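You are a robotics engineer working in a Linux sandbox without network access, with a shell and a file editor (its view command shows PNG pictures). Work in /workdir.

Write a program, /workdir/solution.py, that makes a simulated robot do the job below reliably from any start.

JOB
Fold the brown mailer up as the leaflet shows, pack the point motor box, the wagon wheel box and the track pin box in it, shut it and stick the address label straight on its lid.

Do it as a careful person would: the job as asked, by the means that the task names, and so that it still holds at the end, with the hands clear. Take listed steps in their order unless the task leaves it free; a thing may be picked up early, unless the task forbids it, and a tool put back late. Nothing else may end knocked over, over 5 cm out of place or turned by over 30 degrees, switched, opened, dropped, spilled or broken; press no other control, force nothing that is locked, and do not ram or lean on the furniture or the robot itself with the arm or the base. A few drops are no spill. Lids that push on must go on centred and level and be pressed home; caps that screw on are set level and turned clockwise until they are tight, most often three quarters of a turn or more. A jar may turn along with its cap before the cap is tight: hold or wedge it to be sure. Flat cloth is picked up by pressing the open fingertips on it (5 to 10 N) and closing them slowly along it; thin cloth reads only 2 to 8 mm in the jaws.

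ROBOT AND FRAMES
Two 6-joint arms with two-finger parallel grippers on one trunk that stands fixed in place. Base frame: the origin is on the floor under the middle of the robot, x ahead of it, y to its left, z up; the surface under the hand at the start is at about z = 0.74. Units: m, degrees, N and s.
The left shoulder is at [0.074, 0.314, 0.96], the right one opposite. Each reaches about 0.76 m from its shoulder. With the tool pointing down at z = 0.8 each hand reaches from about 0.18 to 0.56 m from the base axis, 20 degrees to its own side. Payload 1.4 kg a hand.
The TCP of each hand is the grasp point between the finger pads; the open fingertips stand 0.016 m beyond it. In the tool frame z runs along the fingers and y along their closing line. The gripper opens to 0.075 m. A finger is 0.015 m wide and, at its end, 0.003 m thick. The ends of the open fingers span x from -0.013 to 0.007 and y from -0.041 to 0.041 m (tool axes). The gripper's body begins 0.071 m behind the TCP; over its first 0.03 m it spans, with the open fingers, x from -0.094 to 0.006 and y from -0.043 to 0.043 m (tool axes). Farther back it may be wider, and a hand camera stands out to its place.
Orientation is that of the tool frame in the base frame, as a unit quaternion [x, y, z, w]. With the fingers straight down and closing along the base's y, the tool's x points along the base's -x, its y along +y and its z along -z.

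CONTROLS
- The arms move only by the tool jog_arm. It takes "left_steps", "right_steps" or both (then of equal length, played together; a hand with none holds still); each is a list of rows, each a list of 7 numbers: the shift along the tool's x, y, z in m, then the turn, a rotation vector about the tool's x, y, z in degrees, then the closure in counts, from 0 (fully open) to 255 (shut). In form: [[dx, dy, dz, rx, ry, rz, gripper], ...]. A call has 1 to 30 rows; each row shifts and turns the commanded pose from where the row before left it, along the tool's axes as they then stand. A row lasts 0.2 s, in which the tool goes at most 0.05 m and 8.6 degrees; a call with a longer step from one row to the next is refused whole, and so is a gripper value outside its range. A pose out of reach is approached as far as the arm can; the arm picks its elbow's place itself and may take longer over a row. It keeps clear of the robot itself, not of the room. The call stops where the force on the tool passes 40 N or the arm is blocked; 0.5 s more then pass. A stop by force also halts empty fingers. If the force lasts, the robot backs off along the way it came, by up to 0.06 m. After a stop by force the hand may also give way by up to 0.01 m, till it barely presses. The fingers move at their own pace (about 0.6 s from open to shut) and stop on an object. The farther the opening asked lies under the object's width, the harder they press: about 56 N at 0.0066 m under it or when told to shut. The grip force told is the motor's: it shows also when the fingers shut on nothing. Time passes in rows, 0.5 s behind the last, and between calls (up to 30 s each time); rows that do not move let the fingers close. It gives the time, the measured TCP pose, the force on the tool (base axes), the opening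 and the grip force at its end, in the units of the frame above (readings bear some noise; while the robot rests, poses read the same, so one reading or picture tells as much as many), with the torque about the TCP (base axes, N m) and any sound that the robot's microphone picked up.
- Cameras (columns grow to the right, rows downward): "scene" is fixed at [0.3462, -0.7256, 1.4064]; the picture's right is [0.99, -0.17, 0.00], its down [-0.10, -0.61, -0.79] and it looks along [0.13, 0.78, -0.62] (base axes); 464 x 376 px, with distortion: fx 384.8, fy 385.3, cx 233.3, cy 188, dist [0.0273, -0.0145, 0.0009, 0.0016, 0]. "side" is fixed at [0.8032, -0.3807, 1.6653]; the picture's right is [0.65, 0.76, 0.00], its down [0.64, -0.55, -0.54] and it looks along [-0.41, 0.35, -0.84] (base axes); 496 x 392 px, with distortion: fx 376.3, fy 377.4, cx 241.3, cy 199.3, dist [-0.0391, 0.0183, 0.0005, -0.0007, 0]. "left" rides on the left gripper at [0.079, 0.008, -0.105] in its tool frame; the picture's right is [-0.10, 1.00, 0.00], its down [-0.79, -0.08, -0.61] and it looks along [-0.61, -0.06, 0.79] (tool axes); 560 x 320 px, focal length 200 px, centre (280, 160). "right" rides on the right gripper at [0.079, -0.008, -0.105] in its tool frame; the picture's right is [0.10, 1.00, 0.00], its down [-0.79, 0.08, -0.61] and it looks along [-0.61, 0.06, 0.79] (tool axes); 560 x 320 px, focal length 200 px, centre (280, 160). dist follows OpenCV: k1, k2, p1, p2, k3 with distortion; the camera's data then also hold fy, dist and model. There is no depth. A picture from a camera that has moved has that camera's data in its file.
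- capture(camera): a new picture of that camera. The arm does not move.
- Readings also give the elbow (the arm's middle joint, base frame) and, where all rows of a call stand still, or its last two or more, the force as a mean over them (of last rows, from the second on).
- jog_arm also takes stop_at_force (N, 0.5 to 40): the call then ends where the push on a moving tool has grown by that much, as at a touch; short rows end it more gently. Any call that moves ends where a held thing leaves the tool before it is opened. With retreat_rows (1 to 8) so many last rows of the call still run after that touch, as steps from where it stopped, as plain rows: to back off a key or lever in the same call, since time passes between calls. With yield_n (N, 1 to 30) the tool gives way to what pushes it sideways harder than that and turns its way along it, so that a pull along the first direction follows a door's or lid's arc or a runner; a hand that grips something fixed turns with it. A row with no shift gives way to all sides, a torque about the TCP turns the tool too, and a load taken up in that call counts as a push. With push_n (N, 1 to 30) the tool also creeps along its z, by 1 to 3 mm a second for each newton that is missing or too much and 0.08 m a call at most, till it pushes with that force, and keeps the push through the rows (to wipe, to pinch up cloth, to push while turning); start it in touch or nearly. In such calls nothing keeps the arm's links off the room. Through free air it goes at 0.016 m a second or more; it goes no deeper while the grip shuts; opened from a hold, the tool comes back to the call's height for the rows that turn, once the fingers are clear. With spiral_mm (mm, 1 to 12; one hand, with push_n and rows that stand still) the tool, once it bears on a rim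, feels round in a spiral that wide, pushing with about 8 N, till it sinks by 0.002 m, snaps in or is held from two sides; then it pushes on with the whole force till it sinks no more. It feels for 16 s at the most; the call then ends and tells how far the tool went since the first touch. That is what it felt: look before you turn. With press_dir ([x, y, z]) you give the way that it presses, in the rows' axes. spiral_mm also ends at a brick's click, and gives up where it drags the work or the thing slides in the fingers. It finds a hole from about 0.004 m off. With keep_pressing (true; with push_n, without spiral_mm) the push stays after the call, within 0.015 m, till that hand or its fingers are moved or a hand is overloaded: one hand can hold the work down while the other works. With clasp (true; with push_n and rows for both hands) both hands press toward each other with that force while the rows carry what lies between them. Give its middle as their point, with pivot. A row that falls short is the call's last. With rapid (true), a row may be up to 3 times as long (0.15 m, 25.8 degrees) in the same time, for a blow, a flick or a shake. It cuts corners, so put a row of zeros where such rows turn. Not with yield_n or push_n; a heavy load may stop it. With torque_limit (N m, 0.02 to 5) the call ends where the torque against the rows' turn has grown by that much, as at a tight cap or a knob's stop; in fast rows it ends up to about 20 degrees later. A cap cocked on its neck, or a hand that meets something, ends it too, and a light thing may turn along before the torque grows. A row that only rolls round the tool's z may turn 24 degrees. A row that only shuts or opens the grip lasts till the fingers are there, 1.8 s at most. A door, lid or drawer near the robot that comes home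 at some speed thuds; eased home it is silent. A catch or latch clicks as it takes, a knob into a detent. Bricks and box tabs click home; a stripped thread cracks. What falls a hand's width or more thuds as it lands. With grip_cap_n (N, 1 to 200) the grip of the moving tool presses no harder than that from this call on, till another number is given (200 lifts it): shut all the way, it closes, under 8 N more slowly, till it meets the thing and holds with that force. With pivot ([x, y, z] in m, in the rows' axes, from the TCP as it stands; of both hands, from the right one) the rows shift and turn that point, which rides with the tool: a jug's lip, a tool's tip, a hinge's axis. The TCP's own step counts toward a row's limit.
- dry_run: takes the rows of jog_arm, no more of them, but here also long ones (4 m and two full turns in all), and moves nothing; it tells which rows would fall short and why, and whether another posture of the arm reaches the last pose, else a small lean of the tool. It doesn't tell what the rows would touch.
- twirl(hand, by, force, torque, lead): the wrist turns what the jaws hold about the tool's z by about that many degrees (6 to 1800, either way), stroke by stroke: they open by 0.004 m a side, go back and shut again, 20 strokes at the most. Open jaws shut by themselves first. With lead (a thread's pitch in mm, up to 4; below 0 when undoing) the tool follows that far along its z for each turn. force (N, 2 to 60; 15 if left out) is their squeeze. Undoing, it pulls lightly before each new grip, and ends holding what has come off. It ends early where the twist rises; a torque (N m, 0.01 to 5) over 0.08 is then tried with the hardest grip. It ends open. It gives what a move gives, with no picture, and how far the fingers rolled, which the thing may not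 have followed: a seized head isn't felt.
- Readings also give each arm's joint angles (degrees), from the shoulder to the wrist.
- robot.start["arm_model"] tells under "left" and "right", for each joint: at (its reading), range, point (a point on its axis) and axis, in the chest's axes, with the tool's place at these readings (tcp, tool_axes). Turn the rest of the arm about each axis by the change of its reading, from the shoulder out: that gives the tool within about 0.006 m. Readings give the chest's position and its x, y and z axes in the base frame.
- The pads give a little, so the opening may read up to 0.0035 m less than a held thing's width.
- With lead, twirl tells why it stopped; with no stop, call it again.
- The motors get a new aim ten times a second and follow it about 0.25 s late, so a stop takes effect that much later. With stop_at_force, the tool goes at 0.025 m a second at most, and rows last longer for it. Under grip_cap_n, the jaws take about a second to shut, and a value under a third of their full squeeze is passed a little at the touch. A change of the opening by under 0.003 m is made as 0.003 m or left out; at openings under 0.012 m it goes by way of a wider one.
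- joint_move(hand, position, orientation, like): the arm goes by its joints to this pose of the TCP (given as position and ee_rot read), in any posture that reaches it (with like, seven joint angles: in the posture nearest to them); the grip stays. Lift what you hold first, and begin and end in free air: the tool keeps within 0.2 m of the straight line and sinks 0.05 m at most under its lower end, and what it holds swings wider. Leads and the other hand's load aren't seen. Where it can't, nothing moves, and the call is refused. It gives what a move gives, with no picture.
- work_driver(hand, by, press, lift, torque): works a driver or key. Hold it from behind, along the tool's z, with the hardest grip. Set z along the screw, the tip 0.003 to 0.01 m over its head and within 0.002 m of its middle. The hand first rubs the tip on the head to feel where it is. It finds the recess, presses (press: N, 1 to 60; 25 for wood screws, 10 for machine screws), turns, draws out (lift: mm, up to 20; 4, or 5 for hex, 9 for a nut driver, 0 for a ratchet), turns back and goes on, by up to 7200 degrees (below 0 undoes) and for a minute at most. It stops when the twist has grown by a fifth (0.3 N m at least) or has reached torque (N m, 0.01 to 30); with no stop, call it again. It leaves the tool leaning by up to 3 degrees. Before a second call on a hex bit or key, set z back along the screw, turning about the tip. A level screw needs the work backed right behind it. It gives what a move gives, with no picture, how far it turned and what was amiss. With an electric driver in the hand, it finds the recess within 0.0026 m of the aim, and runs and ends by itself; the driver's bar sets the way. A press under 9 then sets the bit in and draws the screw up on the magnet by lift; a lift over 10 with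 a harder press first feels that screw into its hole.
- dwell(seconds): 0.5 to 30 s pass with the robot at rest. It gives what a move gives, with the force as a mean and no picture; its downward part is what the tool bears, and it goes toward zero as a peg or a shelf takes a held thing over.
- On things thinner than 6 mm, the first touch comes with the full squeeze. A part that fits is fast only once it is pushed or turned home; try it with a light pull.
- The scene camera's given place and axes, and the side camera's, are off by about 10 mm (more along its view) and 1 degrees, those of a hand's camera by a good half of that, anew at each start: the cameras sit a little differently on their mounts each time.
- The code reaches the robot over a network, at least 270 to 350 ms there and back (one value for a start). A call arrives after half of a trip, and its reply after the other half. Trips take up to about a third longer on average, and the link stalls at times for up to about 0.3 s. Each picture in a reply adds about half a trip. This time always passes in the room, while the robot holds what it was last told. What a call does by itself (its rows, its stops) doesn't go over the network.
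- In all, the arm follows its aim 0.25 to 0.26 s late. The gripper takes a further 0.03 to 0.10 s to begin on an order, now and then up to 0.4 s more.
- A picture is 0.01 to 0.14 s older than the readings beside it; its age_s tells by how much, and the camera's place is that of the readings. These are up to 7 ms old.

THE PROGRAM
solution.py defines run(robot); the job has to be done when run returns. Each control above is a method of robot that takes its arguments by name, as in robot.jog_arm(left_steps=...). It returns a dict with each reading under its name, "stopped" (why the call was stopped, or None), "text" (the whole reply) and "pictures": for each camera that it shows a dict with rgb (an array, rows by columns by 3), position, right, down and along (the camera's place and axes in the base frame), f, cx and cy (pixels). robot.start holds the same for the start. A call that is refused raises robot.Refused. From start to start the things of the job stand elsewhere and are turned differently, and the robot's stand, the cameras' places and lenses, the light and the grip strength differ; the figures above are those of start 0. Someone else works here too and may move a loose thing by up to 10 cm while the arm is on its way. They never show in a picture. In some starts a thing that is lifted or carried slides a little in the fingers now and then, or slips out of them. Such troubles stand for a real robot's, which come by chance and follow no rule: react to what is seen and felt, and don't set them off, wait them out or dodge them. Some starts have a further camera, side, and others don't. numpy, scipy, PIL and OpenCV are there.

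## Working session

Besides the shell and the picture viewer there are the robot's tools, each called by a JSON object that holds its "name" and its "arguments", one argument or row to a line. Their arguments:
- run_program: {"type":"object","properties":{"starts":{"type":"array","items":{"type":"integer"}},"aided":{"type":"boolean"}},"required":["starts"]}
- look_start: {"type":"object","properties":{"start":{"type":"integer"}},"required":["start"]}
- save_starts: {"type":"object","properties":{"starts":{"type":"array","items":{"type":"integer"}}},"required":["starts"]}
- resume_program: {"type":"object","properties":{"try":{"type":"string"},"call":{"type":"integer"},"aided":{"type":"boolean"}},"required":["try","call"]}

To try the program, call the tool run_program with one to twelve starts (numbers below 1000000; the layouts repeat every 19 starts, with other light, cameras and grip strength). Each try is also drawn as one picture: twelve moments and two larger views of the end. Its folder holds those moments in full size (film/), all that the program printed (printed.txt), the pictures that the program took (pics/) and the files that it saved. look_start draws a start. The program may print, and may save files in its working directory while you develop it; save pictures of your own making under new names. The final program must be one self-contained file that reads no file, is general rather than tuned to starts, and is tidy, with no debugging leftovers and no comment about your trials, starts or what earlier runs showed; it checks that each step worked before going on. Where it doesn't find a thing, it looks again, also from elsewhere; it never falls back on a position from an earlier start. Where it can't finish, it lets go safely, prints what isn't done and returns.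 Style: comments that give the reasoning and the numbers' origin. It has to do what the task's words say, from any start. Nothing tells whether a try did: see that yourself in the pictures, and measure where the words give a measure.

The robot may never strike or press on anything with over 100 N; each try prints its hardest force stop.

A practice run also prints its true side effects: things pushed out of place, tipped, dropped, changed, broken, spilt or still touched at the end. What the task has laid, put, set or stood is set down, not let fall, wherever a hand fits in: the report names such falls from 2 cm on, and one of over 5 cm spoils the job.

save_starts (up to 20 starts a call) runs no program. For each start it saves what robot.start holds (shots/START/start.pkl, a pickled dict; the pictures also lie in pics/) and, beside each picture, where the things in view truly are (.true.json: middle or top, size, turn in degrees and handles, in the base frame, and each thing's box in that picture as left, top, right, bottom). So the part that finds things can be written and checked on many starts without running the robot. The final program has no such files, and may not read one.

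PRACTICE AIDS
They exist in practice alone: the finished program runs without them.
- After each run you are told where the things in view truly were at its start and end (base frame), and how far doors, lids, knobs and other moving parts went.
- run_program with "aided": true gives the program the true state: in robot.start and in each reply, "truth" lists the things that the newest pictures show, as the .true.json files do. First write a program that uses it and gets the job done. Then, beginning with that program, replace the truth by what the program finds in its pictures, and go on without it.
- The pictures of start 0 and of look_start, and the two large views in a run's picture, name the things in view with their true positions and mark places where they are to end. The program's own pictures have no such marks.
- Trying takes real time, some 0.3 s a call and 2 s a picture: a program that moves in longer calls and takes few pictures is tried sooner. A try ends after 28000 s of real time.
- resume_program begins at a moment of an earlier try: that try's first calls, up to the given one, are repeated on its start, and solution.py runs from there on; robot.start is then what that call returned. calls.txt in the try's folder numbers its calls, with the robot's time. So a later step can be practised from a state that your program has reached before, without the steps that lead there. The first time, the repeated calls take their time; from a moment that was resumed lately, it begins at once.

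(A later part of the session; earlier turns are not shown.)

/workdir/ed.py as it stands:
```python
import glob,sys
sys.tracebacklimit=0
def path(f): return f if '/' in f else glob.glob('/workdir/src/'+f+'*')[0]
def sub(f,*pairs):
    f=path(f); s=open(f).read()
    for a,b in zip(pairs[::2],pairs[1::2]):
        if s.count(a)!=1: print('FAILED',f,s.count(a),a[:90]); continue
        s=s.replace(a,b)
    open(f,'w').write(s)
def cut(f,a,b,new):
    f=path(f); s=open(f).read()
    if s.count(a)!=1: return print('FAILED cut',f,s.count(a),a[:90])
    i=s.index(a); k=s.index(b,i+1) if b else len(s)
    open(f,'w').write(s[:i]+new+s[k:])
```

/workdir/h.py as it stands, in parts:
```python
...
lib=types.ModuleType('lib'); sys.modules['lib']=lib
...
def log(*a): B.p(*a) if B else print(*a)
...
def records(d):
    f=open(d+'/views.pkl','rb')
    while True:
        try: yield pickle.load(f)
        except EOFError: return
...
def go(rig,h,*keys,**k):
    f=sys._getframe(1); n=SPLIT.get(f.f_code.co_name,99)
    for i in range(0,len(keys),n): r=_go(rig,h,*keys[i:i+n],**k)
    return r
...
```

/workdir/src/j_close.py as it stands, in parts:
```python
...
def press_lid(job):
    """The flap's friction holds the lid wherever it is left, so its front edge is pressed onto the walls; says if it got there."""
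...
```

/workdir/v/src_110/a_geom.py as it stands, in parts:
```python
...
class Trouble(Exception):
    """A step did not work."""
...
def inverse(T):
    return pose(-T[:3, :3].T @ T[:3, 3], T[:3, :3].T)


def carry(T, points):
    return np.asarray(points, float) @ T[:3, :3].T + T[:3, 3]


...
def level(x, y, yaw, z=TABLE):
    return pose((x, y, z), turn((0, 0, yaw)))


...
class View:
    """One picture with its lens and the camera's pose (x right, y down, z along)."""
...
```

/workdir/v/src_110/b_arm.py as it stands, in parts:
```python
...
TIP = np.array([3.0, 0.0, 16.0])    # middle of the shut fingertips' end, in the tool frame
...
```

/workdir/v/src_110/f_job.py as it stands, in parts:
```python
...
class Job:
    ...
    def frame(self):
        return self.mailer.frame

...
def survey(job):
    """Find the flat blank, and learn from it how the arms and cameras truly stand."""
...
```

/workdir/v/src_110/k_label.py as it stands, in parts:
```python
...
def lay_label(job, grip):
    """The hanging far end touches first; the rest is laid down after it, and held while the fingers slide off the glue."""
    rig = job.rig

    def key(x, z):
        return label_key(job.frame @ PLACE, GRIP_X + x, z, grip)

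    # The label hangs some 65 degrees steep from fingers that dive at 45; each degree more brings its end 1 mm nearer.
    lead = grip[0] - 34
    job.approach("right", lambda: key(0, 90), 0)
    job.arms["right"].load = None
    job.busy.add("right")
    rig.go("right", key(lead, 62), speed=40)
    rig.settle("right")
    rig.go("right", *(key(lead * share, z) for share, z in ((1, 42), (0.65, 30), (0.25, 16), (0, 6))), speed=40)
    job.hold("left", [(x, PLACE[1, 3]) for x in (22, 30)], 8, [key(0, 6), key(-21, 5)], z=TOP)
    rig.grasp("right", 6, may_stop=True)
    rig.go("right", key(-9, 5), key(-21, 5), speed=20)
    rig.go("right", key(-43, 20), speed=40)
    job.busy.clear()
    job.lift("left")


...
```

```bash
cd /workdir && cat src/b_arm.py
```

```text
# ---------------------------------------------------------------- the arms

JOINTS = [0, 1, 3, 4, 5, 6]         # the third of the seven readings is no joint
TIP = np.array([3.0, 0.0, 16.0])    # middle of the shut fingertips' end, in the tool frame
OPEN = 75.0
STRAIGHT, STRETCH = 14.0, 516.0     # the elbow's reading when upper arm and forearm are in line, and their length then

# A finger as its own camera sees it (x, thickness, z): tip, kink and shoulder on the straight
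# edge that faces the camera, then two points of the sloping edge behind.
FINGER = np.array([[7.7, 1.6, 10.6], [7.7, 6.3, -15.5], [7.6, 23.9, -57.5], [-1.7, -1.1, 13.6], [-36.8, 0.4, -26.1]])

# What the readings leave out, six numbers each: joint offsets, sag per N m of weight, shift and
# turn of the arm's foot, shift and turn of the camera's mount. The spreads follow the task's text.
ERROR_SPREAD = np.array([1.5, 1.5, 1.5, 1.5, 1.5, 1.5, 0.01, 0.1, 0.2, 1.0, 1.0, 1.0,
                         10, 10, 6, 1, 1, 1, 5, 5, 5, 0.5, 0.5, 0.5])


# Degrees that each joint lags its command per N m of load, as the force readings give it.
GIVE = np.array([0.2, 0.14, 0.15, 2.4, 2.7, 3.5])


def hand_parts(opening):
    """The hand as convex pieces in the tool frame: fingers, body, motor, camera stalk, camera."""
    parts = []
    for s in (1, -1):
        end = [(8, 0, 16), (-2, 0, 16), (8, 2, 16), (-2, 2, 16)]
        kink = [(8, 0, -13), (-27, 0, -13), (8, 6.5, -13), (-27, 4, -13)]
        root = [(8, 0, -56), (-66, 0, -56), (8, 24, -56), (-66, 20, -56)]
        foot = [(8, 0, -72), (-92, 0, -72), (8, 25, -72), (-92, 25, -72)]
        for a, b in ((end, kink), (kink, root), (root, foot)):
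            parts.append((np.array(a + b, float) + (0, opening / 2, 0)) * (1, s, 1))
    ring = [(-44 + 30 * cosd(a), 30 * sind(a), z) for a in range(0, 360, 45) for z in (-101, -200)]
    return parts + [block((-94, 8), (-45, 45), (-101, -66)), np.array(ring),
                    block((-20, 85), (-6, 6), (-122, -108)), block((70, 102), (-20, 20), (-130, -98))]


@cache
def hand_solids(opening):
    """Fingers and the rest of the hand; openings come in whole mm."""
    parts = hand_parts(opening)
    return Solid(parts[:6]), Solid(parts[6:], 12)


class Arm:
    """One arm: its kinematics as read, and the errors that turn a reading into the true pose."""

    def __init__(self, name, start):
        self.name, self.side = name, SIDE[name]
        model, chest = start["arm_model"][name], np.array(start["chest position"]) * 1000
        self.axes = unit(np.array(model["axis"])[JOINTS])
        self.points = np.array(model["point"])[JOINTS] * 1000 + chest
        self.at = np.array(model["at"], float)[JOINTS]
        self.limits = np.array(model["range"], float)[JOINTS]
        tool_axes = Rotation.from_matrix(np.array(model["tool_axes"]).T).as_matrix()
        self.tool = pose(np.array(model["tcp"]) * 1000 + chest, tool_axes)
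        self.lens = inverse(self.tool) @ View(start["pictures"][name]).told
        self.twists = np.zeros((6, 4, 4))
        self.twists[:, :3, :3] = cross(np.eye(3), self.axes[:, None])
        self.twists[:, :3, 3] = cross(self.points, self.axes)
        self.errors = np.zeros(24)
        self.trim = np.eye(4)       # what the last look or touch added; it holds near that posture only
        self.load = None            # a carried thing's solid and its pose in the tool frame
        self.take(start)
        self.command, self.aim_q = self.read, self.q
        self.bias = np.eye(4)       # by so much the robot's command differs from the one noted here
        self.grip = self.opening

    def take(self, reply):
        """Note the readings of a reply."""
        n = self.name
        self.q = np.array(reply[n + "_joint angles"], float)[JOINTS]
        self.read = pose(np.array(reply[n + "_position"]) * 1000, self.chain(self.q)[0][:3, :3])
        self.force = np.array(reply.get(n + "_mean force", reply[n + "_ft_force"]), float)
        self.opening = reply[n + "_gripper_width"] * 1000
        self.squeeze = reply[n + "_grasp_force"]

    def recount(self, command, q):
        """Count the next rows from this pose, whatever the robot has been told so far."""
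        self.bias = self.bias @ self.command @ inverse(command)
        self.command, self.aim_q = command, q

    def unbias(self):
        """Before a long move through free air, where the reading is near the command: a bias holds only where it was found."""
        sent = self.bias @ self.command
        off = np.linalg.norm(gap(sent, self.read).reshape(2, 3), axis=1)
        B_LOG("      bias", 10 - (off[0] > 9 or off[1] > 3), self.name, gap(sent, self.read).round(), self.force.round())
        self.command, self.aim_q, self.bias = sent if (off < (9, 3)).all() else self.read, self.q, np.eye(4)

    def chain(self, q):
        """Tool pose, joint axes and points on them at the joint angles q."""
        angles = (q - self.at)[:, None, None]
        T = np.eye(4) + sind(angles) * self.twists + (1 - cosd(angles)) * self.twists @ self.twists
        for k in range(1, 6):
            T[k] = T[k - 1] @ T[k]
        R = T[:, :3, :3]
        return T[5] @ self.tool, (R @ self.axes[..., None])[..., 0], (R @ self.points[..., None])[..., 0] + T[:, :3, 3]

    def weight(self, q):
        """Torque of the links' weight on each joint, with rough masses for an arm of this size."""
        T, axes, at = self.chain(q)
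        middles = np.array([at[0], (at[1] + at[2]) / 2, (at[2] + at[3]) / 2, at[4], at[5], carry(T, (-35, 0, -110))])
        newtons = np.triu(np.tile([0, 14.0, 10.0, 4.5, 4.0, 7.0], (6, 1)))
        levers = (newtons @ middles - newtons.sum(1)[:, None] * at) / 1000
        return (cross(levers, -UP) * axes).sum(1)

    def true(self, q, errors=None, weight=None):
        e = self.errors if errors is None else errors
        weight = self.weight(q) if weight is None else weight
        foot = pose(self.points[0]) @ shift(e[12:18]) @ pose(-self.points[0])
        return self.trim @ foot @ self.chain(q + e[:6] + e[6:12] * weight)[0]

    def mount(self, errors=None):
        e = self.errors if errors is None else errors
        return pose(TIP, turn(e[21:24])) @ pose(e[18:21] - TIP) @ self.lens    # turned about the tips, which it sees

    def now(self):
        """True tool pose; the position reading is finer than the joint readings, so it is kept."""
        T = self.true(self.q)
        T[:3, 3] += self.read[:3, 3] - self.chain(self.q)[0][:3, 3]
        return T

    def solve(self, target, q):
        """Joint readings that bring the tool truly to the target, and what is then still amiss (mm)."""
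        q, scale = np.array(q, float), np.r_[1, 1, 1, 3, 3, 3]   # a degree counts like 3 mm
        low, high = self.ranges(target)
        for _ in range(40):
            miss = gap(self.true(q), target) * scale
            if miss @ miss < 0.003:
                break
            T, axes, at = self.chain(q)
            J = np.r_[cross(axes, T[:3, 3] - at).T * np.pi / 180, 3 * axes.T]
            free = np.ones(6, bool)
            for _ in range(2):      # a joint at its end drops out, the others make up for it
                step = np.linalg.solve((J * free).T @ (J * free) + 0.003 * np.eye(6), (J * free).T @ miss)
                free &= ((q + step > low - 1e-6) | (q > low + 0.01)) & ((q + step < high + 1e-6) | (q < high - 0.01))
            before, q = q, np.clip(q + step * min(1, 25 / max(abs(step).max(), 1e-9)), low, high)
            if abs(q - before).max() < 0.003:
                break
        return q, np.linalg.norm(miss)

    def overreach(self, target):
        """By so many mm the arm is stretched farther toward this pose than its readings say."""
        return self.errors[12:14] @ unit(target[:2, 3] - self.points[0, :2])

    def ranges(self, target):
        """Lowest and highest joint readings. The elbow keeps 3 mm of reach in hand; the wrist needs a command beyond its reading."""
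        elbow = STRAIGHT + 2 * np.degrees(np.arccos(1 - max(3 + self.overreach(target), 1.3) / STRETCH))
        return np.maximum(self.limits[:, 0] + 1.5, [-180, -90, elbow, -90, 0, -180]), self.limits[:, 1] - (1.5, 1.5, 1.5, 5, 1.5, 1.5)

    def reach(self, target):
        """Like solve, from a seed that faces the target."""
        way = target[:2, 3] - self.points[0, :2]
        first = -self.side * np.degrees(np.arctan2(way[1], way[0]))
        return min((self.solve(target, [first, 40, 70, 55, 90, roll]) for roll in (-60, 60)), key=lambda r: r[1])

    def pressing(self, target, force, on=TIP):
        """The command under which the tool stands at the target and presses there with this force (N)."""
        q = self.solve(target, self.aim_q)[0]
        T, axes, at = self.chain(q)
        torque = cross(axes, (carry(T, on) - at) / 1000) @ force
        return target @ inverse(T) @ self.chain(q + GIVE * torque)[0]

    def links(self, q):
        """The links from the shoulder to the wrist as a string of balls: their middles and radii."""
        T, _, at = self.chain(q)
        ends = [*at[1:5], carry(T, (-44, 0, -167))]
        return (np.vstack([np.linspace(a, b, n) for a, b, n in zip(ends, ends[1:], (8, 9, 3, 3))]),
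                np.repeat([45, 48, 38, 36], (8, 9, 3, 3)))

    def shape(self, q=None, opening=None):
        """The whole arm as convex pieces in the base frame."""
        q = self.q if q is None else q
        T, _, at = self.chain(q)
        true = self.true(q)
        parts = [carry(true, p) for p in hand_parts(self.opening if opening is None else opening)]
        ball = np.r_[np.eye(3), -np.eye(3), block((-.58, .58), (-.58, .58), (-.58, .58))]
        wrist = carry(T, (-44, 0, -167))
        for a, b, radius in ((at[0], at[1], 55), (at[1], at[2], 50), (at[2], at[3], 62), (at[3], at[4], 48), (at[4], wrist, 48)):
            parts.append(np.r_[a + radius * ball, b + radius * ball] + true[:3, 3] - T[:3, 3])
        return parts


def tool(point, lean=(0, 0), facing=0.0, on=TIP):
    """Tool pose with its point `on` at `point`.

    The fingers hang down with the camera behind them, are turned by `facing` about the vertical,
    and then leant so that they point toward the level vector `lean` by as many degrees as it is long.
    """
    R = turn((lean[1], -lean[0], 0)) @ turn((0, 0, facing)) @ np.diag([-1.0, 1.0, -1.0])
    return pose(np.asarray(point, float) - R @ np.asarray(on, float), R)


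def fork(point, roll=0.0, pitch=0.0, facing=0.0, on=TIP):
    """Like tool, but pitched forward within the jaws' plane, then rolled to the left, then turned."""
    R = turn((0, 0, facing)) @ turn((roll, 0, 0)) @ turn((0, -pitch, 0)) @ np.diag([-1.0, 1.0, -1.0])
    return pose(np.asarray(point, float) - R @ np.asarray(on, float), R)


def astride(point, along, camera):
    """Tool pose with the fingertips at `point`, the fingers `along` and the camera on that side of them."""
    z = unit(along)
    y = unit(cross(z, np.asarray(camera, float)))
    R = np.array([cross(y, z), y, z]).T
    return pose(np.asarray(point, float) - R @ TIP, R)


def raised(T, height):
    return pose((0, 0, height)) @ T


def withdrawn(T, distance):
    return T @ pose((0, 0, -distance))


def shortfall(note):
    """By how many mm a move has fallen short, from the robot's note on it."""
    return 1000 * max(map(float, re.findall(r"short by ([\d.]+) m", note)), default=1)


class Rig:
    """Moves the hands through true poses and takes pictures."""

    def __init__(self, robot):
        self.robot = robot
        self.arms = {h: Arm(h, robot.start) for h in HANDS}
        self.fixed = {c: np.zeros(6) for c in ("scene", "side") if c in robot.start["pictures"]}
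        self.reply, self.greys = robot.start, {}
        self.clicks = 0

    def note(self, reply):
        self.reply = reply
        self.clicks += str(reply.get("heard")).count("click")
        for arm in self.arms.values():
            arm.take(reply)
        return reply

    def look(self, camera):
        view = View(self.robot.capture(camera=camera)["pictures"][camera])
        view.name = camera
        if camera in self.arms:
            arm = self.arms[camera]
            view.hand, view.q, view.opening = camera, arm.q, arm.opening
            view.rest = inverse(arm.chain(arm.q)[0]) @ view.told @ inverse(arm.lens)    # what the joint readings round off
            view.pose = arm.true(arm.q) @ view.rest @ arm.mount()
        else:
            view.pose = view.told @ shift(self.fixed[camera])
        for arm in self.arms.values():
            for part in arm.shape()[:8 if arm.name == camera else None]:
                cover(view, part)
        cover(view, STAND.pieces[0])
        view.hidden = cv2.dilate(view.hidden, np.ones((7, 7), np.uint8))
        if camera not in self.greys:
            self.greys[camera] = view.table_grey()
        view.balance(self.greys[camera])
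        return view

    def play(self, paths, may_stop=False, **options):
        """Run paths of (joint readings, opening), one entry a row; returns why it stopped, if it did and may."""
        count = max(map(len, paths.values()))
        paths = {hand: path + path[-1:] * (count - len(path)) for hand, path in paths.items()}
        holding = any(arm.grip < arm.opening - 1 and arm.opening > 1 for arm in map(self.arms.get, paths))
        rows = {}
        for hand, path in paths.items():
            arm = self.arms[hand]
            poses = [arm.command] + [arm.chain(q)[0] for q, _ in path[:30]]
            steps = [inverse(a) @ b for a, b in zip(poses, poses[1:])]
            rows[hand + "_steps"] = [[*map(float, step[:3, 3] / 1000), *map(float, turn_of(step)),
                                      int(round(255 * (1 - np.clip(opening / OPEN, 0, 1))))] for step, (_, opening) in zip(steps, path)]
        reply = self.note(self.robot.jog_arm(**rows, **options))
        short = None if reply["stopped"] else next((f"{k}: {reply[k]}" for k in reply if "out of reach" in k), None)
        stopped = reply["stopped"] or short
        row = re.search(r"row (\d+)", stopped or "")    # the call ends with a row that is stopped or falls short
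        done = min(int(row[1]) if row else 30, count)
        for hand, path in paths.items():
            arm = self.arms[hand]
            before = path[done - 2][0] if done > 1 else arm.aim_q
            arm.aim_q, arm.grip = path[done - 1]
            if short and short.startswith(hand):
                step = np.linalg.norm(gap(arm.chain(before)[0], arm.chain(arm.aim_q)[0])[:3])
                arm.aim_q = arm.aim_q + (before - arm.aim_q) * min(shortfall(short) / max(step, 0.1), 1)
            arm.command = arm.chain(arm.aim_q)[0]
            if reply["stopped"]:
                arm.command, arm.aim_q, arm.bias = arm.read, arm.q, np.eye(4)
        if short and ("at its end" in short or shortfall(short) < 9):
            stopped = None      # the plans stay within the joints' ranges, so this is a matter of some mm
        if stopped and "left the tool" in stopped and not holding:
            done, stopped = done - 1, None      # a false alarm: card that has brushed both pads counts as held
        if stopped and not may_stop:
            raise Trouble(f"the move was stopped: {stopped}")
        if stopped or done == count:
            return stopped
        rest = {hand: self.thin(self.arms[hand], path[done:done + 1]) + path[done + 1:] for hand, path in paths.items()}
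        return self.play(rest, may_stop, **options)

    def plan(self, hand, keys, speed=120.0, spin=36.0, on=TIP, slack=6.0):
        """Rows that lead the point `on` in straight lines through the keys: poses or (pose, opening)."""
        arm = self.arms[hand]
        q, opening, at = arm.aim_q, arm.grip, arm.true(arm.aim_q) @ pose(on)
        path = []
        for key in keys:
            target, wanted = key if isinstance(key, tuple) else (key, opening)
            target = target @ pose(on)
            d = gap(at, target)
            count = int(np.ceil(max(np.linalg.norm(d[:3]) / min(speed, 200), np.linalg.norm(d[3:]) / spin, 0.01) * 5 - 0.01))
            for i in range(1, count + 1):
                q, miss = arm.solve(between(at, target, i / count) @ pose(-on), q)
                path.append((q, opening + (wanted - opening) * i / count))
            if miss > slack:
                raise Trouble(f"the {hand} hand cannot reach {np.round(target[:3, 3])}, by {miss:.0f} mm")
            at, opening = target, wanted
        return self.thin(arm, path)

    @staticmethod
    def thin(arm, path):
        """Split rows that exceed the allowed 50 mm or 8.6 degrees, or swing a joint faster than it follows."""
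        out, at, q0 = [], arm.command, arm.aim_q
        for q, opening in path:
            for count in range(max(int(np.ceil((abs(q - q0) / (12, 12, 12, 9, 9, 12)).max())), 1), 200):
                steps = [q0 + (q - q0) * i / count for i in range(1, count + 1)]
                poses = [at] + [arm.chain(step)[0] for step in steps]
                gaps = np.array([gap(a, b) for a, b in zip(poses, poses[1:])]).reshape(-1, 2, 3)
                if (np.linalg.norm(gaps, axis=2) < (48, 8.3)).all():
                    break
            out += [(step, opening) for step in steps]
            at, q0 = poses[-1], q
        return out

    def go(self, hand, *keys, speed=120.0, on=TIP, slack=6.0, **options):
        return self.play({hand: self.plan(hand, keys, speed, on=on, slack=slack)}, **options)

    def both(self, keys, speed, slack=6.0):
        """Move both hands through their keys so that they begin and end together."""
        paths = {hand: self.plan(hand, mine, speed, slack=slack) for hand, mine in keys.items()}
        count = max(map(len, paths.values()))
        return self.play({hand: [path[i * len(path) // count] for i in range(count)] for hand, path in paths.items()})

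    def wait(self, seconds):
        self.note(self.robot.dwell(seconds=seconds))

    def bear(self, hand, force):
        """Lower or raise the command until the hand bears down with this force; it takes about 3 N a mm."""
        arm = self.arms[hand]
        for attempt in range(8):
            miss = force - arm.force[2]
            B_LOG("      bear", 10 * (attempt < 3), force, arm.force, arm.now()[2, 3])
            if abs(miss) < (1 + 0.12 * force) * max(1, attempt / 3):
                return
            self.go(hand, raised(arm.true(arm.aim_q), -np.clip(miss / 3, -4, 4)), speed=25, slack=15)
        raise Trouble(f"the {hand} hand feels nothing to bear on")

    def touch(self, hand, target, on=TIP, force=6.0):
        """Set the point `on` down where the target has it touch, and take the height felt for the true one."""
        arm = self.arms[hand]
        self.go(hand, arm.pressing(target, -force * UP, on), speed=25, on=on, slack=15, may_stop=True)
        self.bear(hand, force)
        error = carry(target, on)[2] - carry(arm.now(), on)[2]
        arm.trim = raised(arm.trim, error)
        q = arm.solve(arm.pressing(arm.now(), -arm.force[2] * UP, on), arm.q)[0]
        arm.recount(arm.chain(q)[0], q)
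        return error

    def skim(self, hand, target):
        """Go to a pose close over the table, whose height the fingertips feel first."""
        tips = block((-2, 8), np.outer((-0.5, 0.5), self.arms[hand].grip + np.array([0, 4])).ravel(), [16])
        lowest = min(tips, key=lambda tip: carry(target, tip)[2])
        height = carry(target, lowest)[2] - TABLE
        if height < 7:
            self.go(hand, raised(target, 4 - height), speed=50)
            self.touch(hand, raised(target, -height), lowest, 4)
        self.go(hand, raised(target, max(0.8 - height, 0)), speed=50)
        self.settle(hand)

    def settle(self, hand, within=0.8, tries=3):
        """In free air, take out what the joints' friction has left between command and reading."""
        arm = self.arms[hand]
        wanted, q = arm.chain(arm.aim_q)[0], arm.aim_q
        for _ in range(tries):
            miss = gap(arm.read @ pose(TIP), wanted @ pose(TIP))
            if np.linalg.norm(miss[:3]) < within and np.linalg.norm(miss[3:]) < 1:
                break
            if np.linalg.norm(arm.force) > 5:      # it is in touch after all, and would only press harder
                break
            arm.recount(arm.read, arm.q)
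            self.play({hand: self.thin(arm, [(q, arm.grip)])})

    def grasp(self, hand, opening, **options):
        return self.play({hand: [(self.arms[hand].aim_q, opening)]}, **options)

    def pinch(self, hand, least, most, **options):
        """Shut the jaws and check by their opening that they hold what they should."""
        self.grasp(hand, 0, **options)
        if not least <= self.arms[hand].opening <= most:
            raise Trouble(f"the {hand} hand has shut to {self.arms[hand].opening:.0f} mm, not on what it should hold")


def cover(view, part):
    """Mark the pixels that a convex piece covers; what lies behind the lens is cut off first."""
    depth = view.depth(part) - 5
    ahead, behind = part[depth > 0], part[depth <= 0]
    if len(ahead):
        t = (depth[depth > 0][:, None] / (depth[depth > 0][:, None] - depth[depth <= 0][None]))[..., None]
        cut = (ahead[:, None] + t * (behind[None] - ahead[:, None])).reshape(-1, 3)
        uv = np.clip(view.pixels(np.r_[ahead, cut]), -2e4, 2e4)
        cv2.fillConvexPoly(view.hidden, cv2.convexHull(np.round(uv).astype(np.int32)), 1)
```

```bash
cd /workdir && python3 tr.py 110_116 836 856 170; python3 tr.py 110_116 868 895 170;  python3 tr.py 110_127 896 914 170; grep -A3 'passed its limit' runs/110_start116/notes.txt | head; cat tr.py
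```

```text
836 bear:350 touch:357 r[451 -359 816] F[-2 1 3] w0 g0 lead[-1 0 -2 0 0 0]  
837 peel_label:44 stick_label:113 r[400 -418 817] F[-1 0 0] w32 g0 lead[4 1 2 0 -1 0]  
838 settle:386 peel_label:45 r[399 -418 815] F[-1 0 0] w32 g0 lead[2 1 2 0 0 1]  
839 settle:386 peel_label:45 r[398 -417 815] F[0 0 -1] w32 g0 lead[3 1 2 0 0 0]  
841 peel_label:49 stick_label:113 r[429 -408 819] F[0 0 1] w32 g0 lead[1 0 0 0 0 0]  
842 settle:386 peel_label:50 r[427 -410 816] F[0 0 1] w32 g0 lead[1 -1 1 0 -1 0]  
843 settle:386 peel_label:50 r[427 -410 816] F[1 -1 1] w32 g0 lead[2 -1 2 0 0 0]  
844 settle:386 peel_label:50 r[428 -411 817] F[-1 1 0] w32 g0 lead[2 0 1 0 0 0]  
845 grasp:389 peel_label:54 r[428 -411 817] F[0 0 0] w20 g0 lead[1 0 2 0 0 0]  
846 grasp:389 peel_label:54 r[427 -412 815] F[0 0 0] w16 g0 lead[3 1 4 0 -1 0]  
847 grasp:389 peel_label:54 r[426 -411 814] F[-1 0 0] w12 g0 lead[4 0 4 0 -1 1]  
848 grasp:389 peel_label:54 r[430 -414 820] F[-2 0 2] w9 g0 lead[-1 2 -1 1 0 1]  
849 grasp:389 peel_label:54 r[429 -413 818] F[-2 0 3] w5 g8 lead[1 2 1 0 0 1]  
850 grasp:389 peel_label:54 r[429 -413 819] F[-4 1 4] w5 g7 lead[0 2 0 0 0 0]  
851 grasp:389 pinch:393 r[429 -413 819] F[-4 1 4] w5 g6 lead[0 2 0 0 0 0]  
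852 let_go:265 insist:286 l[432 -5 831] F[-1 0 0] w14 g0 lead[-2 -1 -3 0 0 0] (r F[-4 2 3])  
853 let_go:272 insist:286 l[459 -7 865] F[-3 0 0] w14 g0 lead[-3 0 -3 0 1 0] (r F[-4 0 3])  
854 let_go:265 insist:286 r[429 -414 818] F[0 0 0] w18 g0 lead[2 0 2 0 -1 0]  
855 let_go:272 insist:286 r[428 -415 863] F[1 -1 -1] w18 g0 lead[2 0 2 0 0 0]  
856 travel:133 park:162 l[324 372 950] F[0 1 0] w14 g0 lead[-5 -2 0 0 1 0]  
869 travel:133 approach:168 r[459 -361 837] F[0 0 1] w0 g41 lead[3 1 2 0 -1 1]  
871 approach:175 peel_label:42 r[458 -362 837] F[1 0 -1] w0 g41 lead[2 1 3 0 0 1]  
872 settle:386 approach:176 r[460 -362 840] F[-1 0 0] w0 g42 lead[3 2 2 0 0 1]  
873 settle:386 approach:176 r[460 -361 840] F[0 0 -1] w0 g41 lead[3 1 2 0 0 1]  
874 touch:356 peel_label:43 r[459 -360 817] F[0 0 0] w0 g0 lead[0 0 0 0 0 0]  stopped in row 7 (right hand): the force on the to
875 bear:350 touch:357 r[458 -361 816] F[-2 0 2] w0 g0 lead[0 0 -1 0 0 0]  
876 bear:350 touch:357 r[458 -361 815] F[-1 1 3] w0 g0 lead[0 1 -1 0 0 0]  
877 peel_label:44 stick_label:113 r[406 -420 816] F[0 0 0] w32 g0 lead[3 2 3 0 -1 0]  
878 settle:386 peel_label:45 r[404 -417 816] F[0 0 0] w32 g0 lead[3 1 2 0 0 0]  
879 settle:386 peel_label:45 r[405 -419 815] F[-1 0 -2] w32 g0 lead[2 2 2 0 0 1]  
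880 settle:386 peel_label:45 r[404 -417 815] F[1 0 -1] w32 g0 lead[2 1 2 0 -1 0]  
882 peel_label:49 stick_label:113 r[438 -407 817] F[0 0 1] w32 g0 lead[2 0 2 0 0 0]  
883 settle:386 peel_label:50 r[437 -410 816] F[0 0 1] w32 g0 lead[3 0 3 0 -1 0]  
884 settle:386 peel_label:50 r[438 -410 817] F[0 1 0] w32 g0 lead[3 1 3 0 0 0]  
885 settle:386 peel_label:50 r[439 -409 817] F[0 0 -1] w32 g0 lead[2 1 3 0 -1 0]  
886 grasp:389 peel_label:54 r[436 -410 815] F[-1 0 0] w20 g1 lead[5 1 5 0 -1 0]  
887 grasp:389 peel_label:54 r[435 -410 814] F[-1 0 -1] w16 g0 lead[6 1 6 0 -2 1]  
888 grasp:389 peel_label:54 r[433 -410 813] F[-2 -1 0] w12 g0 lead[8 1 7 0 -2 1]  
889 grasp:389 peel_label:54 r[436 -411 816] F[-1 0 1] w8 g0 lead[4 2 4 0 -1 1]  
890 grasp:389 peel_label:54 r[440 -411 820] F[-1 0 2] w4 g1 lead[0 2 0 0 0 0]  
891 grasp:389 peel_label:54 r[443 -410 823] F[-2 0 3] w0 g55 lead[-2 1 -3 0 1 0]  
892 grasp:389 pinch:393 r[443 -410 823] F[-2 0 4] w0 g55 lead[-2 1 -3 0 1 0]  
893 peel_label:56 stick_label:113 r[394 -417 910] F[0 0 -1] w0 g55 lead[2 1 3 0 -1 1]  
894 grasp:389 pinch:393 r[394 -417 910] F[0 0 -1] w0 g55 lead[1 1 3 0 0 1]  
895 travel:133 approach:168 r[436 -26 905] F[-1 0 0] w0 g55 lead[-1 0 1 0 -1 0]  
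896 settle:386 approach:176 r[554 -328 841] F[-1 0 1] w0 g44 lead[-1 0 -3 0 0 0]  
897 touch:356 peel_label:43 r[550 -330 814] F[-2 0 6] w0 g44 lead[-5 3 -9 1 1 0]  
898 bear:350 touch:357 r[551 -330 814] F[-4 0 6] w0 g45 lead[-6 3 -9 1 1 0]  
899 bear:350 touch:357 r[551 -330 815] F[-1 1 4] w0 g44 lead[-6 3 -9 1 2 0]  
900 peel_label:44 stick_label:113 r[490 -373 816] F[0 0 1] w32 g0 lead[0 0 -2 0 0 0]  
901 settle:386 peel_label:45 r[488 -374 815] F[-1 0 0] w32 g0 lead[0 0 -2 0 0 0]  
903 peel_label:49 stick_label:113 r[521 -372 818] F[-2 0 1] w32 g0 lead[-2 0 -3 0 1 0]  
904 settle:386 peel_label:50 r[519 -372 817] F[-1 -1 0] w32 g0 lead[-2 0 -3 0 1 0]  
905 grasp:389 peel_label:54 r[518 -372 816] F[0 0 0] w20 g0 lead[-1 0 -3 0 0 0]  
906 grasp:389 peel_label:54 r[518 -373 816] F[-1 0 0] w16 g0 lead[-1 1 -2 0 0 0]  
907 grasp:389 peel_label:54 r[517 -372 814] F[-1 0 0] w12 g0 lead[0 0 -1 0 0 0]  
908 grasp:389 peel_label:54 r[519 -373 817] F[-2 0 2] w7 g0 lead[0 0 0 0 0 0]  stopped in row 1 (right hand): the held thing left
909 grasp:389 peel_label:54 r[519 -373 817] F[1 1 -2] w7 g0 lead[0 1 0 0 0 0]  
910 grasp:389 peel_label:54 r[526 -375 827] F[-5 1 5] w3 g0 lead[0 0 0 0 0 0]  stopped in row 1 (right hand): the force on the to
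911 grasp:389 peel_label:54 r[526 -374 827] F[1 0 1] w0 g59 lead[-1 -1 -1 0 0 0]  
912 grasp:389 pinch:393 r[526 -374 827] F[1 0 1] w0 g59 lead[-1 -1 -1 0 0 0]  
913 peel_label:56 stick_label:113 r[472 -374 906] F[1 1 -1] w0 g59 lead[2 1 4 -1 -1 0]  
914 grasp:389 pinch:393 r[472 -374 907] F[0 0 0] w0 g59 lead[2 1 3 -1 -1 0]  
"""tr RUN_START a b [w]: trace of calls (tip in the mailer's frame, or base with w)"""
import sys
from h import *
d='runs/'+sys.argv[1].replace('_','_start'); a,b=int(sys.argv[2]),int(sys.argv[3]); f=open(d+'/trace.pkl','rb'); rs=[]
try:
    while 1: rs.append(pickle.load(f))
except EOFError: pass
I=lambda v:'['+' '.join('%d'%round(x) for x in v)+']'
for r,nx in zip(rs,rs[1:]+rs[-1:]):
    n,who,hs,A,F,heard,st=r
    if a<=n<=b:
        F=np.eye(4) if F is None or len(sys.argv)>4 else F; s=f'{n} {who}'
        for h in HANDS:
            x=A[h]; y=nx[3][h]
            if h in hs: s+=f" {h[0]}{I(carry(inverse(F)@x['now'],TIP))} F{I(x['force'])} w{x['w']:.0f} g{x['g']:.0f} lead{I(gap(x['read']@pose(TIP),y['bias']@y['before']@pose(TIP)))}"
            elif np.linalg.norm(x['force'])>4: s+=f" ({h[0]} F{I(x['force'])})"
        print(s,heard or '',(st or '')[:50])
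```

```bash
cd /workdir && ls runs/110_start116; cat > t97.py <<'EOF'
from h import *
import re
def trace(d):
    f=open(d+'/trace.pkl','rb'); rs=[]
    try:
        while 1: rs.append(pickle.load(f))
    except EOFError: return rs
View.__setstate__=lambda v,d:setattr(v,'raw',d)
for d in sorted(sum((glob.glob(f'runs/{r}_start*') for r in sys.argv[1:]),[])):
    L=open(d+'/log.txt').read(); m=re.search(r'CHECK shut (\d+)',L)
    if not m: continue
    n0=int(m[1]); rs=[r for r in trace(d) if r[0]>n0]
    vs=[(r[1],r[3]) for r in records(d) if r[0]=='view' and r[1]>n0]
    for i,r in enumerate(rs):
        if r[1].startswith('grasp') and 'peel_label' in r[1] and rs[i-1][1].startswith(('settle','peel_label')) and 'peel_label' in rs[i-1][1]:
            T=[t for n,t in vs if n<r[0]][-1]; k=[k for k in T if 'label' in k]
            t=T[[x for x in k if 'feeder' not in x][0]]; F=level(t['centre'][0]*1000,t['centre'][1]*1000,t['yaw'],815)
            a=rs[i-1][3]['right']; 
            print(d[5:],r[0],'yaw',round(t['yaw']),carry(inverse(F)@a['now'],TIP).round(),'trim',carry(a['trim'],a['now'][:3,3]).round()-a['now'][:3,3].round(),' '.join(f"{x[3]['right']['w']:.0f}/{x[3]['right']['g']:.0f}{'!' if x[6] else ''}" for x in rs[i:i+7]))
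EOF
python3 t97.py 098 108 109 110
```

```text
calls.txt
ck_back.pkl
ck_cal.pkl
ck_ears.pkl
ck_front.pkl
ck_last.pkl
ck_left.pkl
ck_motor.pkl
ck_pin.pkl
ck_shut.pkl
ck_stuck.pkl
ck_tray.pkl
ck_tuck.pkl
ck_twisted.pkl
ck_wheel.pkl
ck_wings.pkl
film
film.png
log.txt
notes.txt
pics
printed.txt
solution.py
trace.pkl
views.pkl
098_start77 957 yaw -113 [  5. -18.   9.] trim [0. 0. 1.] 0/44! 0/44 0/44 14/0 14/0 14/0 75/0
098_start77 989 yaw -134 [  2. -15.   8.] trim [0. 0. 1.] 0/55 0/55 0/55 0/55 0/54 0/55 0/55
098_start84 888 yaw -86 [  2. -26.   6.] trim [0. 0. 1.] 0/58 0/58 0/58 0/58 0/58 0/58 0/58
098_start85 1011 yaw -86 [  4. -21.   7.] trim [0. 0. 1.] 0/53 0/53 0/53 0/54 0/53 0/53 0/53
098_start87 825 yaw -94 [  1. -24.   9.] trim [0. 0. 1.] 0/57! 0/57 0/57 0/57 0/57 0/57 0/57
098_start88 788 yaw -67 [  6. -25.   7.] trim [ 0.  0. -1.] 0/56 0/56 0/56 0/56 0/56 0/56 0/56
098_start89 857 yaw -90 [ -1. -23.   8.] trim [0. 0. 2.] 0/59! 0/59 0/59 0/59 0/59 0/59 0/60
098_start90 791 yaw -68 [  2. -22.   6.] trim [ 0.  0. -3.] 0/52 0/52 0/52 0/52 0/52 0/52 0/52
098_start91 823 yaw -69 [ -0. -28.   9.] trim [ 0.  0. -1.] 0/55 0/55 0/54 0/55 0/55 0/55 0/54
098_start92 896 yaw -96 [  3. -26.   9.] trim [0. 0. 4.] 0/57 0/57 0/57 0/57 0/56 0/57 0/57
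098_start94 800 yaw -116 [ -1. -23.   9.] trim [0. 0. 1.] 0/51 0/45 0/45 0/45 0/45 0/45 0/44
108_start100 938 yaw -58 [  0. -25.   2.] trim [ 0.  0. -1.] 20/1 16/0 12/0 7/0 5/0 0/54 0/56
108_start102 1039 yaw -120 [ -2. -24.   1.] trim [0. 0. 2.] 20/0 16/0 12/1 9/0! 9/1 5/0! 5/1
108_start105 1038 yaw -69 [  5. -32.   1.] trim [ 0.  0. -4.] 20/0 16/0 12/1 8/0 5/6 0/57 0/56
108_start112 870 yaw -117 [ -0. -22.   2.] trim [0. 0. 2.] 20/0 16/0 12/0 7/0 2/34 0/52 0/52
108_start113 833 yaw -116 [ -0. -21.   2.] trim [0. 0. 2.] 20/0 16/0 12/0 8/1 4/2 0/59 0/59
108_start123 953 yaw -86 [  5. -26.   2.] trim [ 0.  0. -2.] 20/0 16/1 12/0 8/0 4/2 0/53 0/53
108_start95 782 yaw -97 [ -1. -30.   2.] trim [0. 0. 3.] 20/0 16/0 12/0 8/6 4/2! 4/1 0/56!
108_start97 812 yaw -81 [  4. -20.   2.] trim [0. 0. 3.] 20/0 16/0 10/0! 13/0 8/2 4/0! 4/2
108_start98 835 yaw -95 [ -2. -27.   2.] trim [0. 0. 2.] 20/0 16/0 12/0 8/0! 8/0 4/0! 4/0
108_start98 877 yaw -94 [ -4. -27.   2.] trim [0. 0. 2.] 20/0 16/0 12/1 8/12 0/33! 0/35 0/35
108_start99 824 yaw -89 [  2. -32.   2.] trim [0. 0. 3.] 20/0 16/0 12/0 8/0 4/0 0/58 0/58
109_start107 836 yaw -67 [  6. -30.   0.] trim [ 0.  0. -4.] 20/0 16/0 12/0 8/1 3/1 0/55 0/56
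109_start110 826 yaw -69 [  3. -24.   2.] trim [ 0.  0. -2.] 20/0 16/1 12/2 8/0 3/0 0/55 0/55
109_start114 807 yaw -97 [ -4. -27.   3.] trim [0. 0. 2.] 20/0 16/0 12/1 7/0! 7/0 4/1! 4/0
109_start114 846 yaw -96 [ -3. -27.   2.] trim [0. 0. 1.] 20/0 16/0 12/0 7/0! 7/0 4/1 0/56
109_start123 915 yaw -86 [  5. -28.   2.] trim [0. 0. 0.] 20/0 16/1 12/0 8/0 5/0! 5/0 0/53
109_start96 833 yaw -113 [  5. -22.   3.] trim [0. 0. 2.] 20/0 16/1 12/0 8/0 3/0! 4/7 0/57
109_start97 821 yaw -81 [  3. -20.   2.] trim [0. 0. 3.] 20/0 16/0 12/0 8/2 4/0 0/55 0/55
110_start116 845 yaw -81 [  6. -26.   2.] trim [0. 0. 0.] 20/0 16/0 12/0 9/0 5/8 5/7 5/6
110_start116 886 yaw -80 [  3. -20.   2.] trim [0. 0. 1.] 20/1 16/0 12/0 8/0 4/1 0/55 0/55
110_start120 1001 yaw -68 [  3. -32.   2.] trim [ 0.  0. -3.] 20/0 16/0 13/1 8/3 5/0! 4/0 0/56
110_start121 1129 yaw -120 [ -2. -25.   2.] trim [0. 0. 1.] 20/0 15/1 13/0 9/0 5/1! 5/0 0/33
110_start124 788 yaw -69 [  3. -26.   2.] trim [0. 0. 0.] 20/0 16/1 12/0 8/0 4/3 0/57 0/57
110_start126 895 yaw -67 [  8. -24.   2.] trim [ 0.  0. -1.] 20/1 16/0 12/1 8/0 4/1 0/56 0/56
110_start127 905 yaw -90 [  1. -27.   2.] trim [0. 0. 2.] 20/0 16/0 12/0 7/0! 7/0 3/0! 0/59
```

```bash
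cd /workdir && cat > e1.py <<'EOF'
from ed import *
sub('k_label','''    rig.go("right", key(lead, 62), speed=40)''','''    rig.go("right", key(lead, 62), speed=40, slack=12)''',
'''(0.25, 16), (0, 6))), speed=40)''','''(0.25, 16), (0, 6))), speed=40, slack=12)''',
'''key(-21, 5), speed=20)''','''key(-21, 5), speed=20, slack=12)''',
'''key(-43, 20), speed=40)''','''key(-43, 20), speed=40, slack=20)''')
EOF
python3 e1.py; cat > body.txt <<'EOF'
survey(job)
mode=int(job.frame[0,3]*7)%4; log('MODE',mode); real=H.lib.tuck_in
def forced(job):
    H.lib.tuck_in=real; H.lib.press_lid(job); raise Trouble('forced')
if mode==1: H.lib.tuck_in=forced
>fold_ends
EOF
./mk "$(cat body.txt)"; cat solution.py
```

```text
import os; os.environ['OPENBLAS_NUM_THREADS']='1'
import sys; sys.path.insert(0,'/workdir')
import h as H
from h import *
cv2.setNumThreads(1)
def body0(job):
    survey(job)
    mode=int(job.frame[0,3]*7)%4; log('MODE',mode); real=H.lib.tuck_in
    def forced(job):
        H.lib.tuck_in=real; H.lib.press_lid(job); raise Trouble('forced')
    if mode==1: H.lib.tuck_in=forced
    fold_ends(job)
    fold_sides(job)
    pack(job)
    close(job)
    stick_label(job)
def run(robot): pick(robot,[(None,body0)])
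```

{"name": "run_program", "arguments": {
  "starts": [128,129,130,131,132,133,134,135,136,137,138,139],
  "aided": true
}}

```text
start 128: the program ran to its end; ended at 1368 s after 958 calls; force stops 0; side effects: none; picture: runs/111_start128/film.png
truly, at the start (base frame, m): brown mailer middle [0.249, -0.017, 0.741], turned -102.0 degrees; point motor box middle [0.435, 0.436, 0.754], turned 2.0 degrees; brown mailer inside top [0.253, -0.018, 0.743], turned -102.0 degrees; wagon wheel box middle [0.439, 0.354, 0.754], turned 2.0 degrees; track pin box middle [0.442, 0.273, 0.754], turned 2.0 degrees; address label middle [0.357, -0.433, 0.815], turned -68.0 degrees; brown mailer back wall middle [0.341, -0.036, 0.741], turned to -0.0 degrees (shut 90.0, open 0.0); brown mailer front wall middle [0.159, 0.002, 0.741], turned to 0.0 degrees (shut 90.0, open 0.0); brown mailer right outer wall middle [0.223, -0.144, 0.741], turned to -0.0 degrees (shut 90.0, open 0.0); brown mailer right back ear middle [0.316, -0.148, 0.741], turned to 0.0 degrees (shut 90.0, open 0.0); brown mailer left outer wall middle [0.276, 0.11, 0.741], turned to -0.0 degrees (shut 90.0, open 0.0); brown mailer left back ear middle [0.362, 0.077, 0.741], turned to 0.0 degrees (shut 90.0, open 0.0); brown mailer right front ear middle [0.136, -0.111, 0.741], turned to -0.0 degrees (shut 90.0, open 0.0); brown mailer lid middle [0.43, -0.054, 0.741], turned to -0.0 degrees (shut 90.0, open 0.0); brown mailer right wall top middle [0.215, -0.183, 0.741], turned to 0.0 degrees (shut 90.0, open 0.0); brown mailer left front ear middle [0.183, 0.114, 0.741], turned to -0.0 degrees (shut 90.0, open 0.0)
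truly, at the end (base frame, m): address label middle [0.459, -0.03, 0.814], turned -93.0 degrees; order board middle [0.469, 0.362, 0.743], turned 13.0 degrees; label feeder middle [0.397, -0.417, 0.777], turned -68.0 degrees; brown mailer left wall top middle [0.458, 0.082, 0.814], turned to 93.9 degrees (shut 90.0, open 0.0); brown mailer left outer wall middle [0.459, 0.086, 0.778], turned to 89.6 degrees (shut 90.0, open 0.0); brown mailer left inner wall middle [0.458, 0.079, 0.778], turned to 85.5 degrees (shut 90.0, open 0.0); brown mailer left lid wing middle [0.46, 0.074, 0.785], turned to 89.2 degrees (shut 90.0, open 0.0); brown mailer front wall middle [0.397, -0.005, 0.778], turned to 89.4 degrees (shut 90.0, open 0.0); brown mailer tuck flap middle [0.4, -0.005, 0.777], turned to 88.2 degrees (shut 90.0, open 0.0); brown mailer lid middle [0.455, -0.008, 0.812], turned to 91.4 degrees (shut 90.0, open 0.0)
truly, parts that move: brown mailer back wall turns from 90 (shut) to 0 (open) degrees: -0 at the start, -0 to 92.4 on the way, 91 at the end; brown mailer front wall turns from 90 (shut) to 0 (open) degrees: 0 at the start, 0 to 154.4 on the way, 89.4 at the end; brown mailer right outer wall turns from 90 (shut) to 0 (open) degrees: -0 at the start, -1.5 to 90.3 on the way, 89.7 at the end; brown mailer right back ear turns from 90 (shut) to 0 (open) degrees: 0 at the start, 0 to 162.5 on the way, 89.5 at the end; brown mailer left outer wall turns from 90 (shut) to 0 (open) degrees: -0 at the start, -1.4 to 90.3 on the way, 89.6 at the end; brown mailer left back ear turns from 90 (shut) to 0 (open) degrees: 0 at the start, 0 to 164 on the way, 89.5 at the end; brown mailer right front ear turns from 90 (shut) to 0 (open) degrees: -0 at the start,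 -47.7 to 161.5 on the way, 89.5 at the end; brown mailer lid turns from 90 (shut) to 0 (open) degrees: -0 at the start, -1.9 to 91.4 on the way, 91.4 at the end

start 129: the program ran to its end; ended at 1360 s after 940 calls; force stops 0; side effects: none; picture: runs/111_start129/film.png
truly, at the start (base frame, m): brown mailer middle [0.261, -0.016, 0.741], turned -83.0 degrees; point motor box middle [0.244, 0.361, 0.754], turned 97.0 degrees; brown mailer inside top [0.265, -0.015, 0.743], turned -83.0 degrees; wagon wheel box middle [0.326, 0.37, 0.754], turned 97.0 degrees; track pin box middle [0.407, 0.38, 0.754], turned 97.0 degrees; address label middle [0.364, -0.367, 0.815], turned -69.0 degrees; label feeder middle [0.404, -0.351, 0.777], turned -69.0 degrees; brown mailer left inner wall middle [0.235, 0.192, 0.741], turned to 0.0 degrees (shut 90.0, open 0.0); order board middle [0.324, 0.37, 0.743], turned 97.0 degrees; brown mailer left wall top middle [0.24, 0.153, 0.741], turned to 0.0 degrees (shut 90.0, open 0.0); brown mailer left back ear middle [0.337, 0.11, 0.741], turned to 0.0 degrees (shut 90.0, open 0.0); brown mailer left outer wall middle [0.245, 0.113, 0.741], turned to -0.0 degrees (shut 90.0, open 0.0); brown mailer right inner wall middle [0.286, -0.223, 0.741], turned to 0.0 degrees (shut 90.0, open 0.0); brown mailer left lid wing middle [0.43, 0.115, 0.741], turned to 0.0 degrees (shut 90.0, open 0.0); brown mailer right wall top middle [0.282, -0.184, 0.741], turned to 0.0 degrees (shut 90.0, open 0.0); brown mailer left front ear middle [0.156, 0.087, 0.741], turned to -0.0 degrees (shut 90.0, open 0.0)
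truly, at the end (base frame, m): address label middle [0.459, -0.026, 0.814], turned -91.0 degrees; order board middle [0.323, 0.37, 0.743], turned 97.0 degrees; label feeder middle [0.404, -0.351, 0.777], turned -69.0 degrees; brown mailer left wall top middle [0.455, 0.084, 0.814], turned to 94.7 degrees (shut 90.0, open 0.0); brown mailer left outer wall middle [0.455, 0.087, 0.778], turned to 89.7 degrees (shut 90.0, open 0.0); brown mailer left inner wall middle [0.455, 0.08, 0.778], turned to 84.7 degrees (shut 90.0, open 0.0); brown mailer left lid wing middle [0.457, 0.076, 0.785], turned to 89.2 degrees (shut 90.0, open 0.0); brown mailer front wall middle [0.396, -0.005, 0.778], turned to 89.4 degrees (shut 90.0, open 0.0); brown mailer tuck flap middle [0.399, -0.005, 0.777], turned to 88.2 degrees (shut 90.0, open 0.0); brown mailer lid middle [0.453, -0.007, 0.812], turned to 91.4 degrees (shut 90.0, open 0.0); brown mailer right wall top middle [0.451, -0.097, 0.814], turned to 93.0 degrees (shut 90.0, open 0.0)
truly, parts that move: brown mailer left inner wall turns from 90 (shut) to 0 (open) degrees: 0 at the start, -0.6 to 101.9 on the way, 84.7 at the end; brown mailer left wall top turns from 90 (shut) to 0 (open) degrees: 0 at the start, -0.5 to 99.3 on the way, 94.7 at the end; brown mailer left back ear turns from 90 (shut) to 0 (open) degrees: 0 at the start, 0 to 164.7 on the way, 89.5 at the end; brown mailer left outer wall turns from 90 (shut) to 0 (open) degrees: -0 at the start, -1.1 to 90.3 on the way, 89.7 at the end; brown mailer right inner wall turns from 90 (shut) to 0 (open) degrees: 0 at the start, -0.5 to 111.3 on the way, 86.9 at the end; brown mailer left lid wing turns from 90 (shut) to 0 (open) degrees: 0 at the start, -1.6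 to 91.5 on the way, 89.2 at the end; brown mailer right wall top turns from 90 (shut) to 0 (open) degrees: 0 at the start, -0.4 to 99.5 on the way, 93 at the end; brown mailer left front ear turns from 90 (shut) to 0 (open) degrees: -0 at the start, -40.2 to 160.1 on the way, 89.5 at the end

start 130: the program ran to its end; ended at 1254 s after 866 calls; force stops 0; side effects: none; picture: runs/111_start130/film.png
truly, at the start (base frame, m): brown mailer middle [0.25, 0.027, 0.741], turned -73.0 degrees; point motor box middle [0.386, 0.494, 0.754], turned -22.0 degrees; brown mailer inside top [0.254, 0.028, 0.743], turned -73.0 degrees; wagon wheel box middle [0.355, 0.418, 0.754], turned -22.0 degrees; track pin box middle [0.324, 0.343, 0.754], turned -22.0 degrees; address label middle [0.4, -0.355, 0.815], turned -96.0 degrees; brown mailer back wall middle [0.34, 0.054, 0.741], turned to -0.0 degrees (shut 90.0, open 0.0); brown mailer left inner wall middle [0.19, 0.227, 0.741], turned to 0.0 degrees (shut 90.0, open 0.0); brown mailer right outer wall middle [0.288, -0.097, 0.741], turned to -0.0 degrees (shut 90.0, open 0.0); brown mailer front wall middle [0.162, 0.0, 0.741], turned to 0.0 degrees (shut 90.0, open 0.0); brown mailer right back ear middle [0.371, -0.057, 0.741], turned to 0.0 degrees (shut 90.0, open 0.0); brown mailer left wall top middle [0.201, 0.19, 0.741], turned to 0.0 degrees (shut 90.0, open 0.0); brown mailer left back ear middle [0.305, 0.164, 0.741], turned to 0.0 degrees (shut 90.0, open 0.0); brown mailer right front ear middle [0.196, -0.11, 0.741], turned to -0.0 degrees (shut 90.0, open 0.0); brown mailer right wall top middle [0.299, -0.136, 0.741], turned to 0.0 degrees (shut 90.0, open 0.0); brown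 mailer left outer wall middle [0.213, 0.152, 0.741], turned to -0.0 degrees (shut 90.0, open 0.0)
truly, at the end (base frame, m): address label middle [0.45, -0.038, 0.814], turned -90.0 degrees; order board middle [0.36, 0.423, 0.743], turned -22.0 degrees; label feeder middle [0.442, -0.36, 0.777], turned -96.0 degrees; brown mailer left wall top middle [0.449, 0.077, 0.814], turned to 94.7 degrees (shut 90.0, open 0.0); brown mailer left outer wall middle [0.449, 0.08, 0.778], turned to 89.7 degrees (shut 90.0, open 0.0); brown mailer left inner wall middle [0.449, 0.073, 0.778], turned to 84.7 degrees (shut 90.0, open 0.0); brown mailer left lid wing middle [0.451, 0.069, 0.785], turned to 89.2 degrees (shut 90.0, open 0.0); brown mailer lid middle [0.45, -0.013, 0.812], turned to 91.4 degrees (shut 90.0, open 0.0); brown mailer front wall middle [0.393, -0.014, 0.778], turned to 89.3 degrees (shut 90.0, open 0.0); brown mailer tuck flap middle [0.396, -0.014, 0.777], turned to 88.2 degrees (shut 90.0, open 0.0)
truly, parts that move: brown mailer back wall turns from 90 (shut) to 0 (open) degrees: -0 at the start, -0 to 92.4 on the way, 91 at the end; brown mailer left inner wall turns from 90 (shut) to 0 (open) degrees: 0 at the start, -0.9 to 106.1 on the way, 84.7 at the end; brown mailer right outer wall turns from 90 (shut) to 0 (open) degrees: -0 at the start, -2.5 to 90.3 on the way, 89.7 at the end; brown mailer front wall turns from 90 (shut) to 0 (open) degrees: 0 at the start, 0 to 151.6 on the way, 89.3 at the end; brown mailer right back ear turns from 90 (shut) to 0 (open) degrees: 0 at the start, 0 to 162.7 on the way, 89.5 at the end; brown mailer left wall top turns from 90 (shut) to 0 (open) degrees: 0 at the start, -0.8 to 99.3 on the way, 94.7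 at the end; brown mailer left back ear turns from 90 (shut) to 0 (open) degrees: 0 at the start, 0 to 161.1 on the way, 89.5 at the end; brown mailer right front ear turns from 90 (shut) to 0 (open) degrees: -0 at the start, -37.6 to 160.8 on the way, 89.5 at the end

start 131: the program ran to its end; ended at 1422 s after 1014 calls; force stops 0; side effects: none; picture: runs/111_start131/film.png
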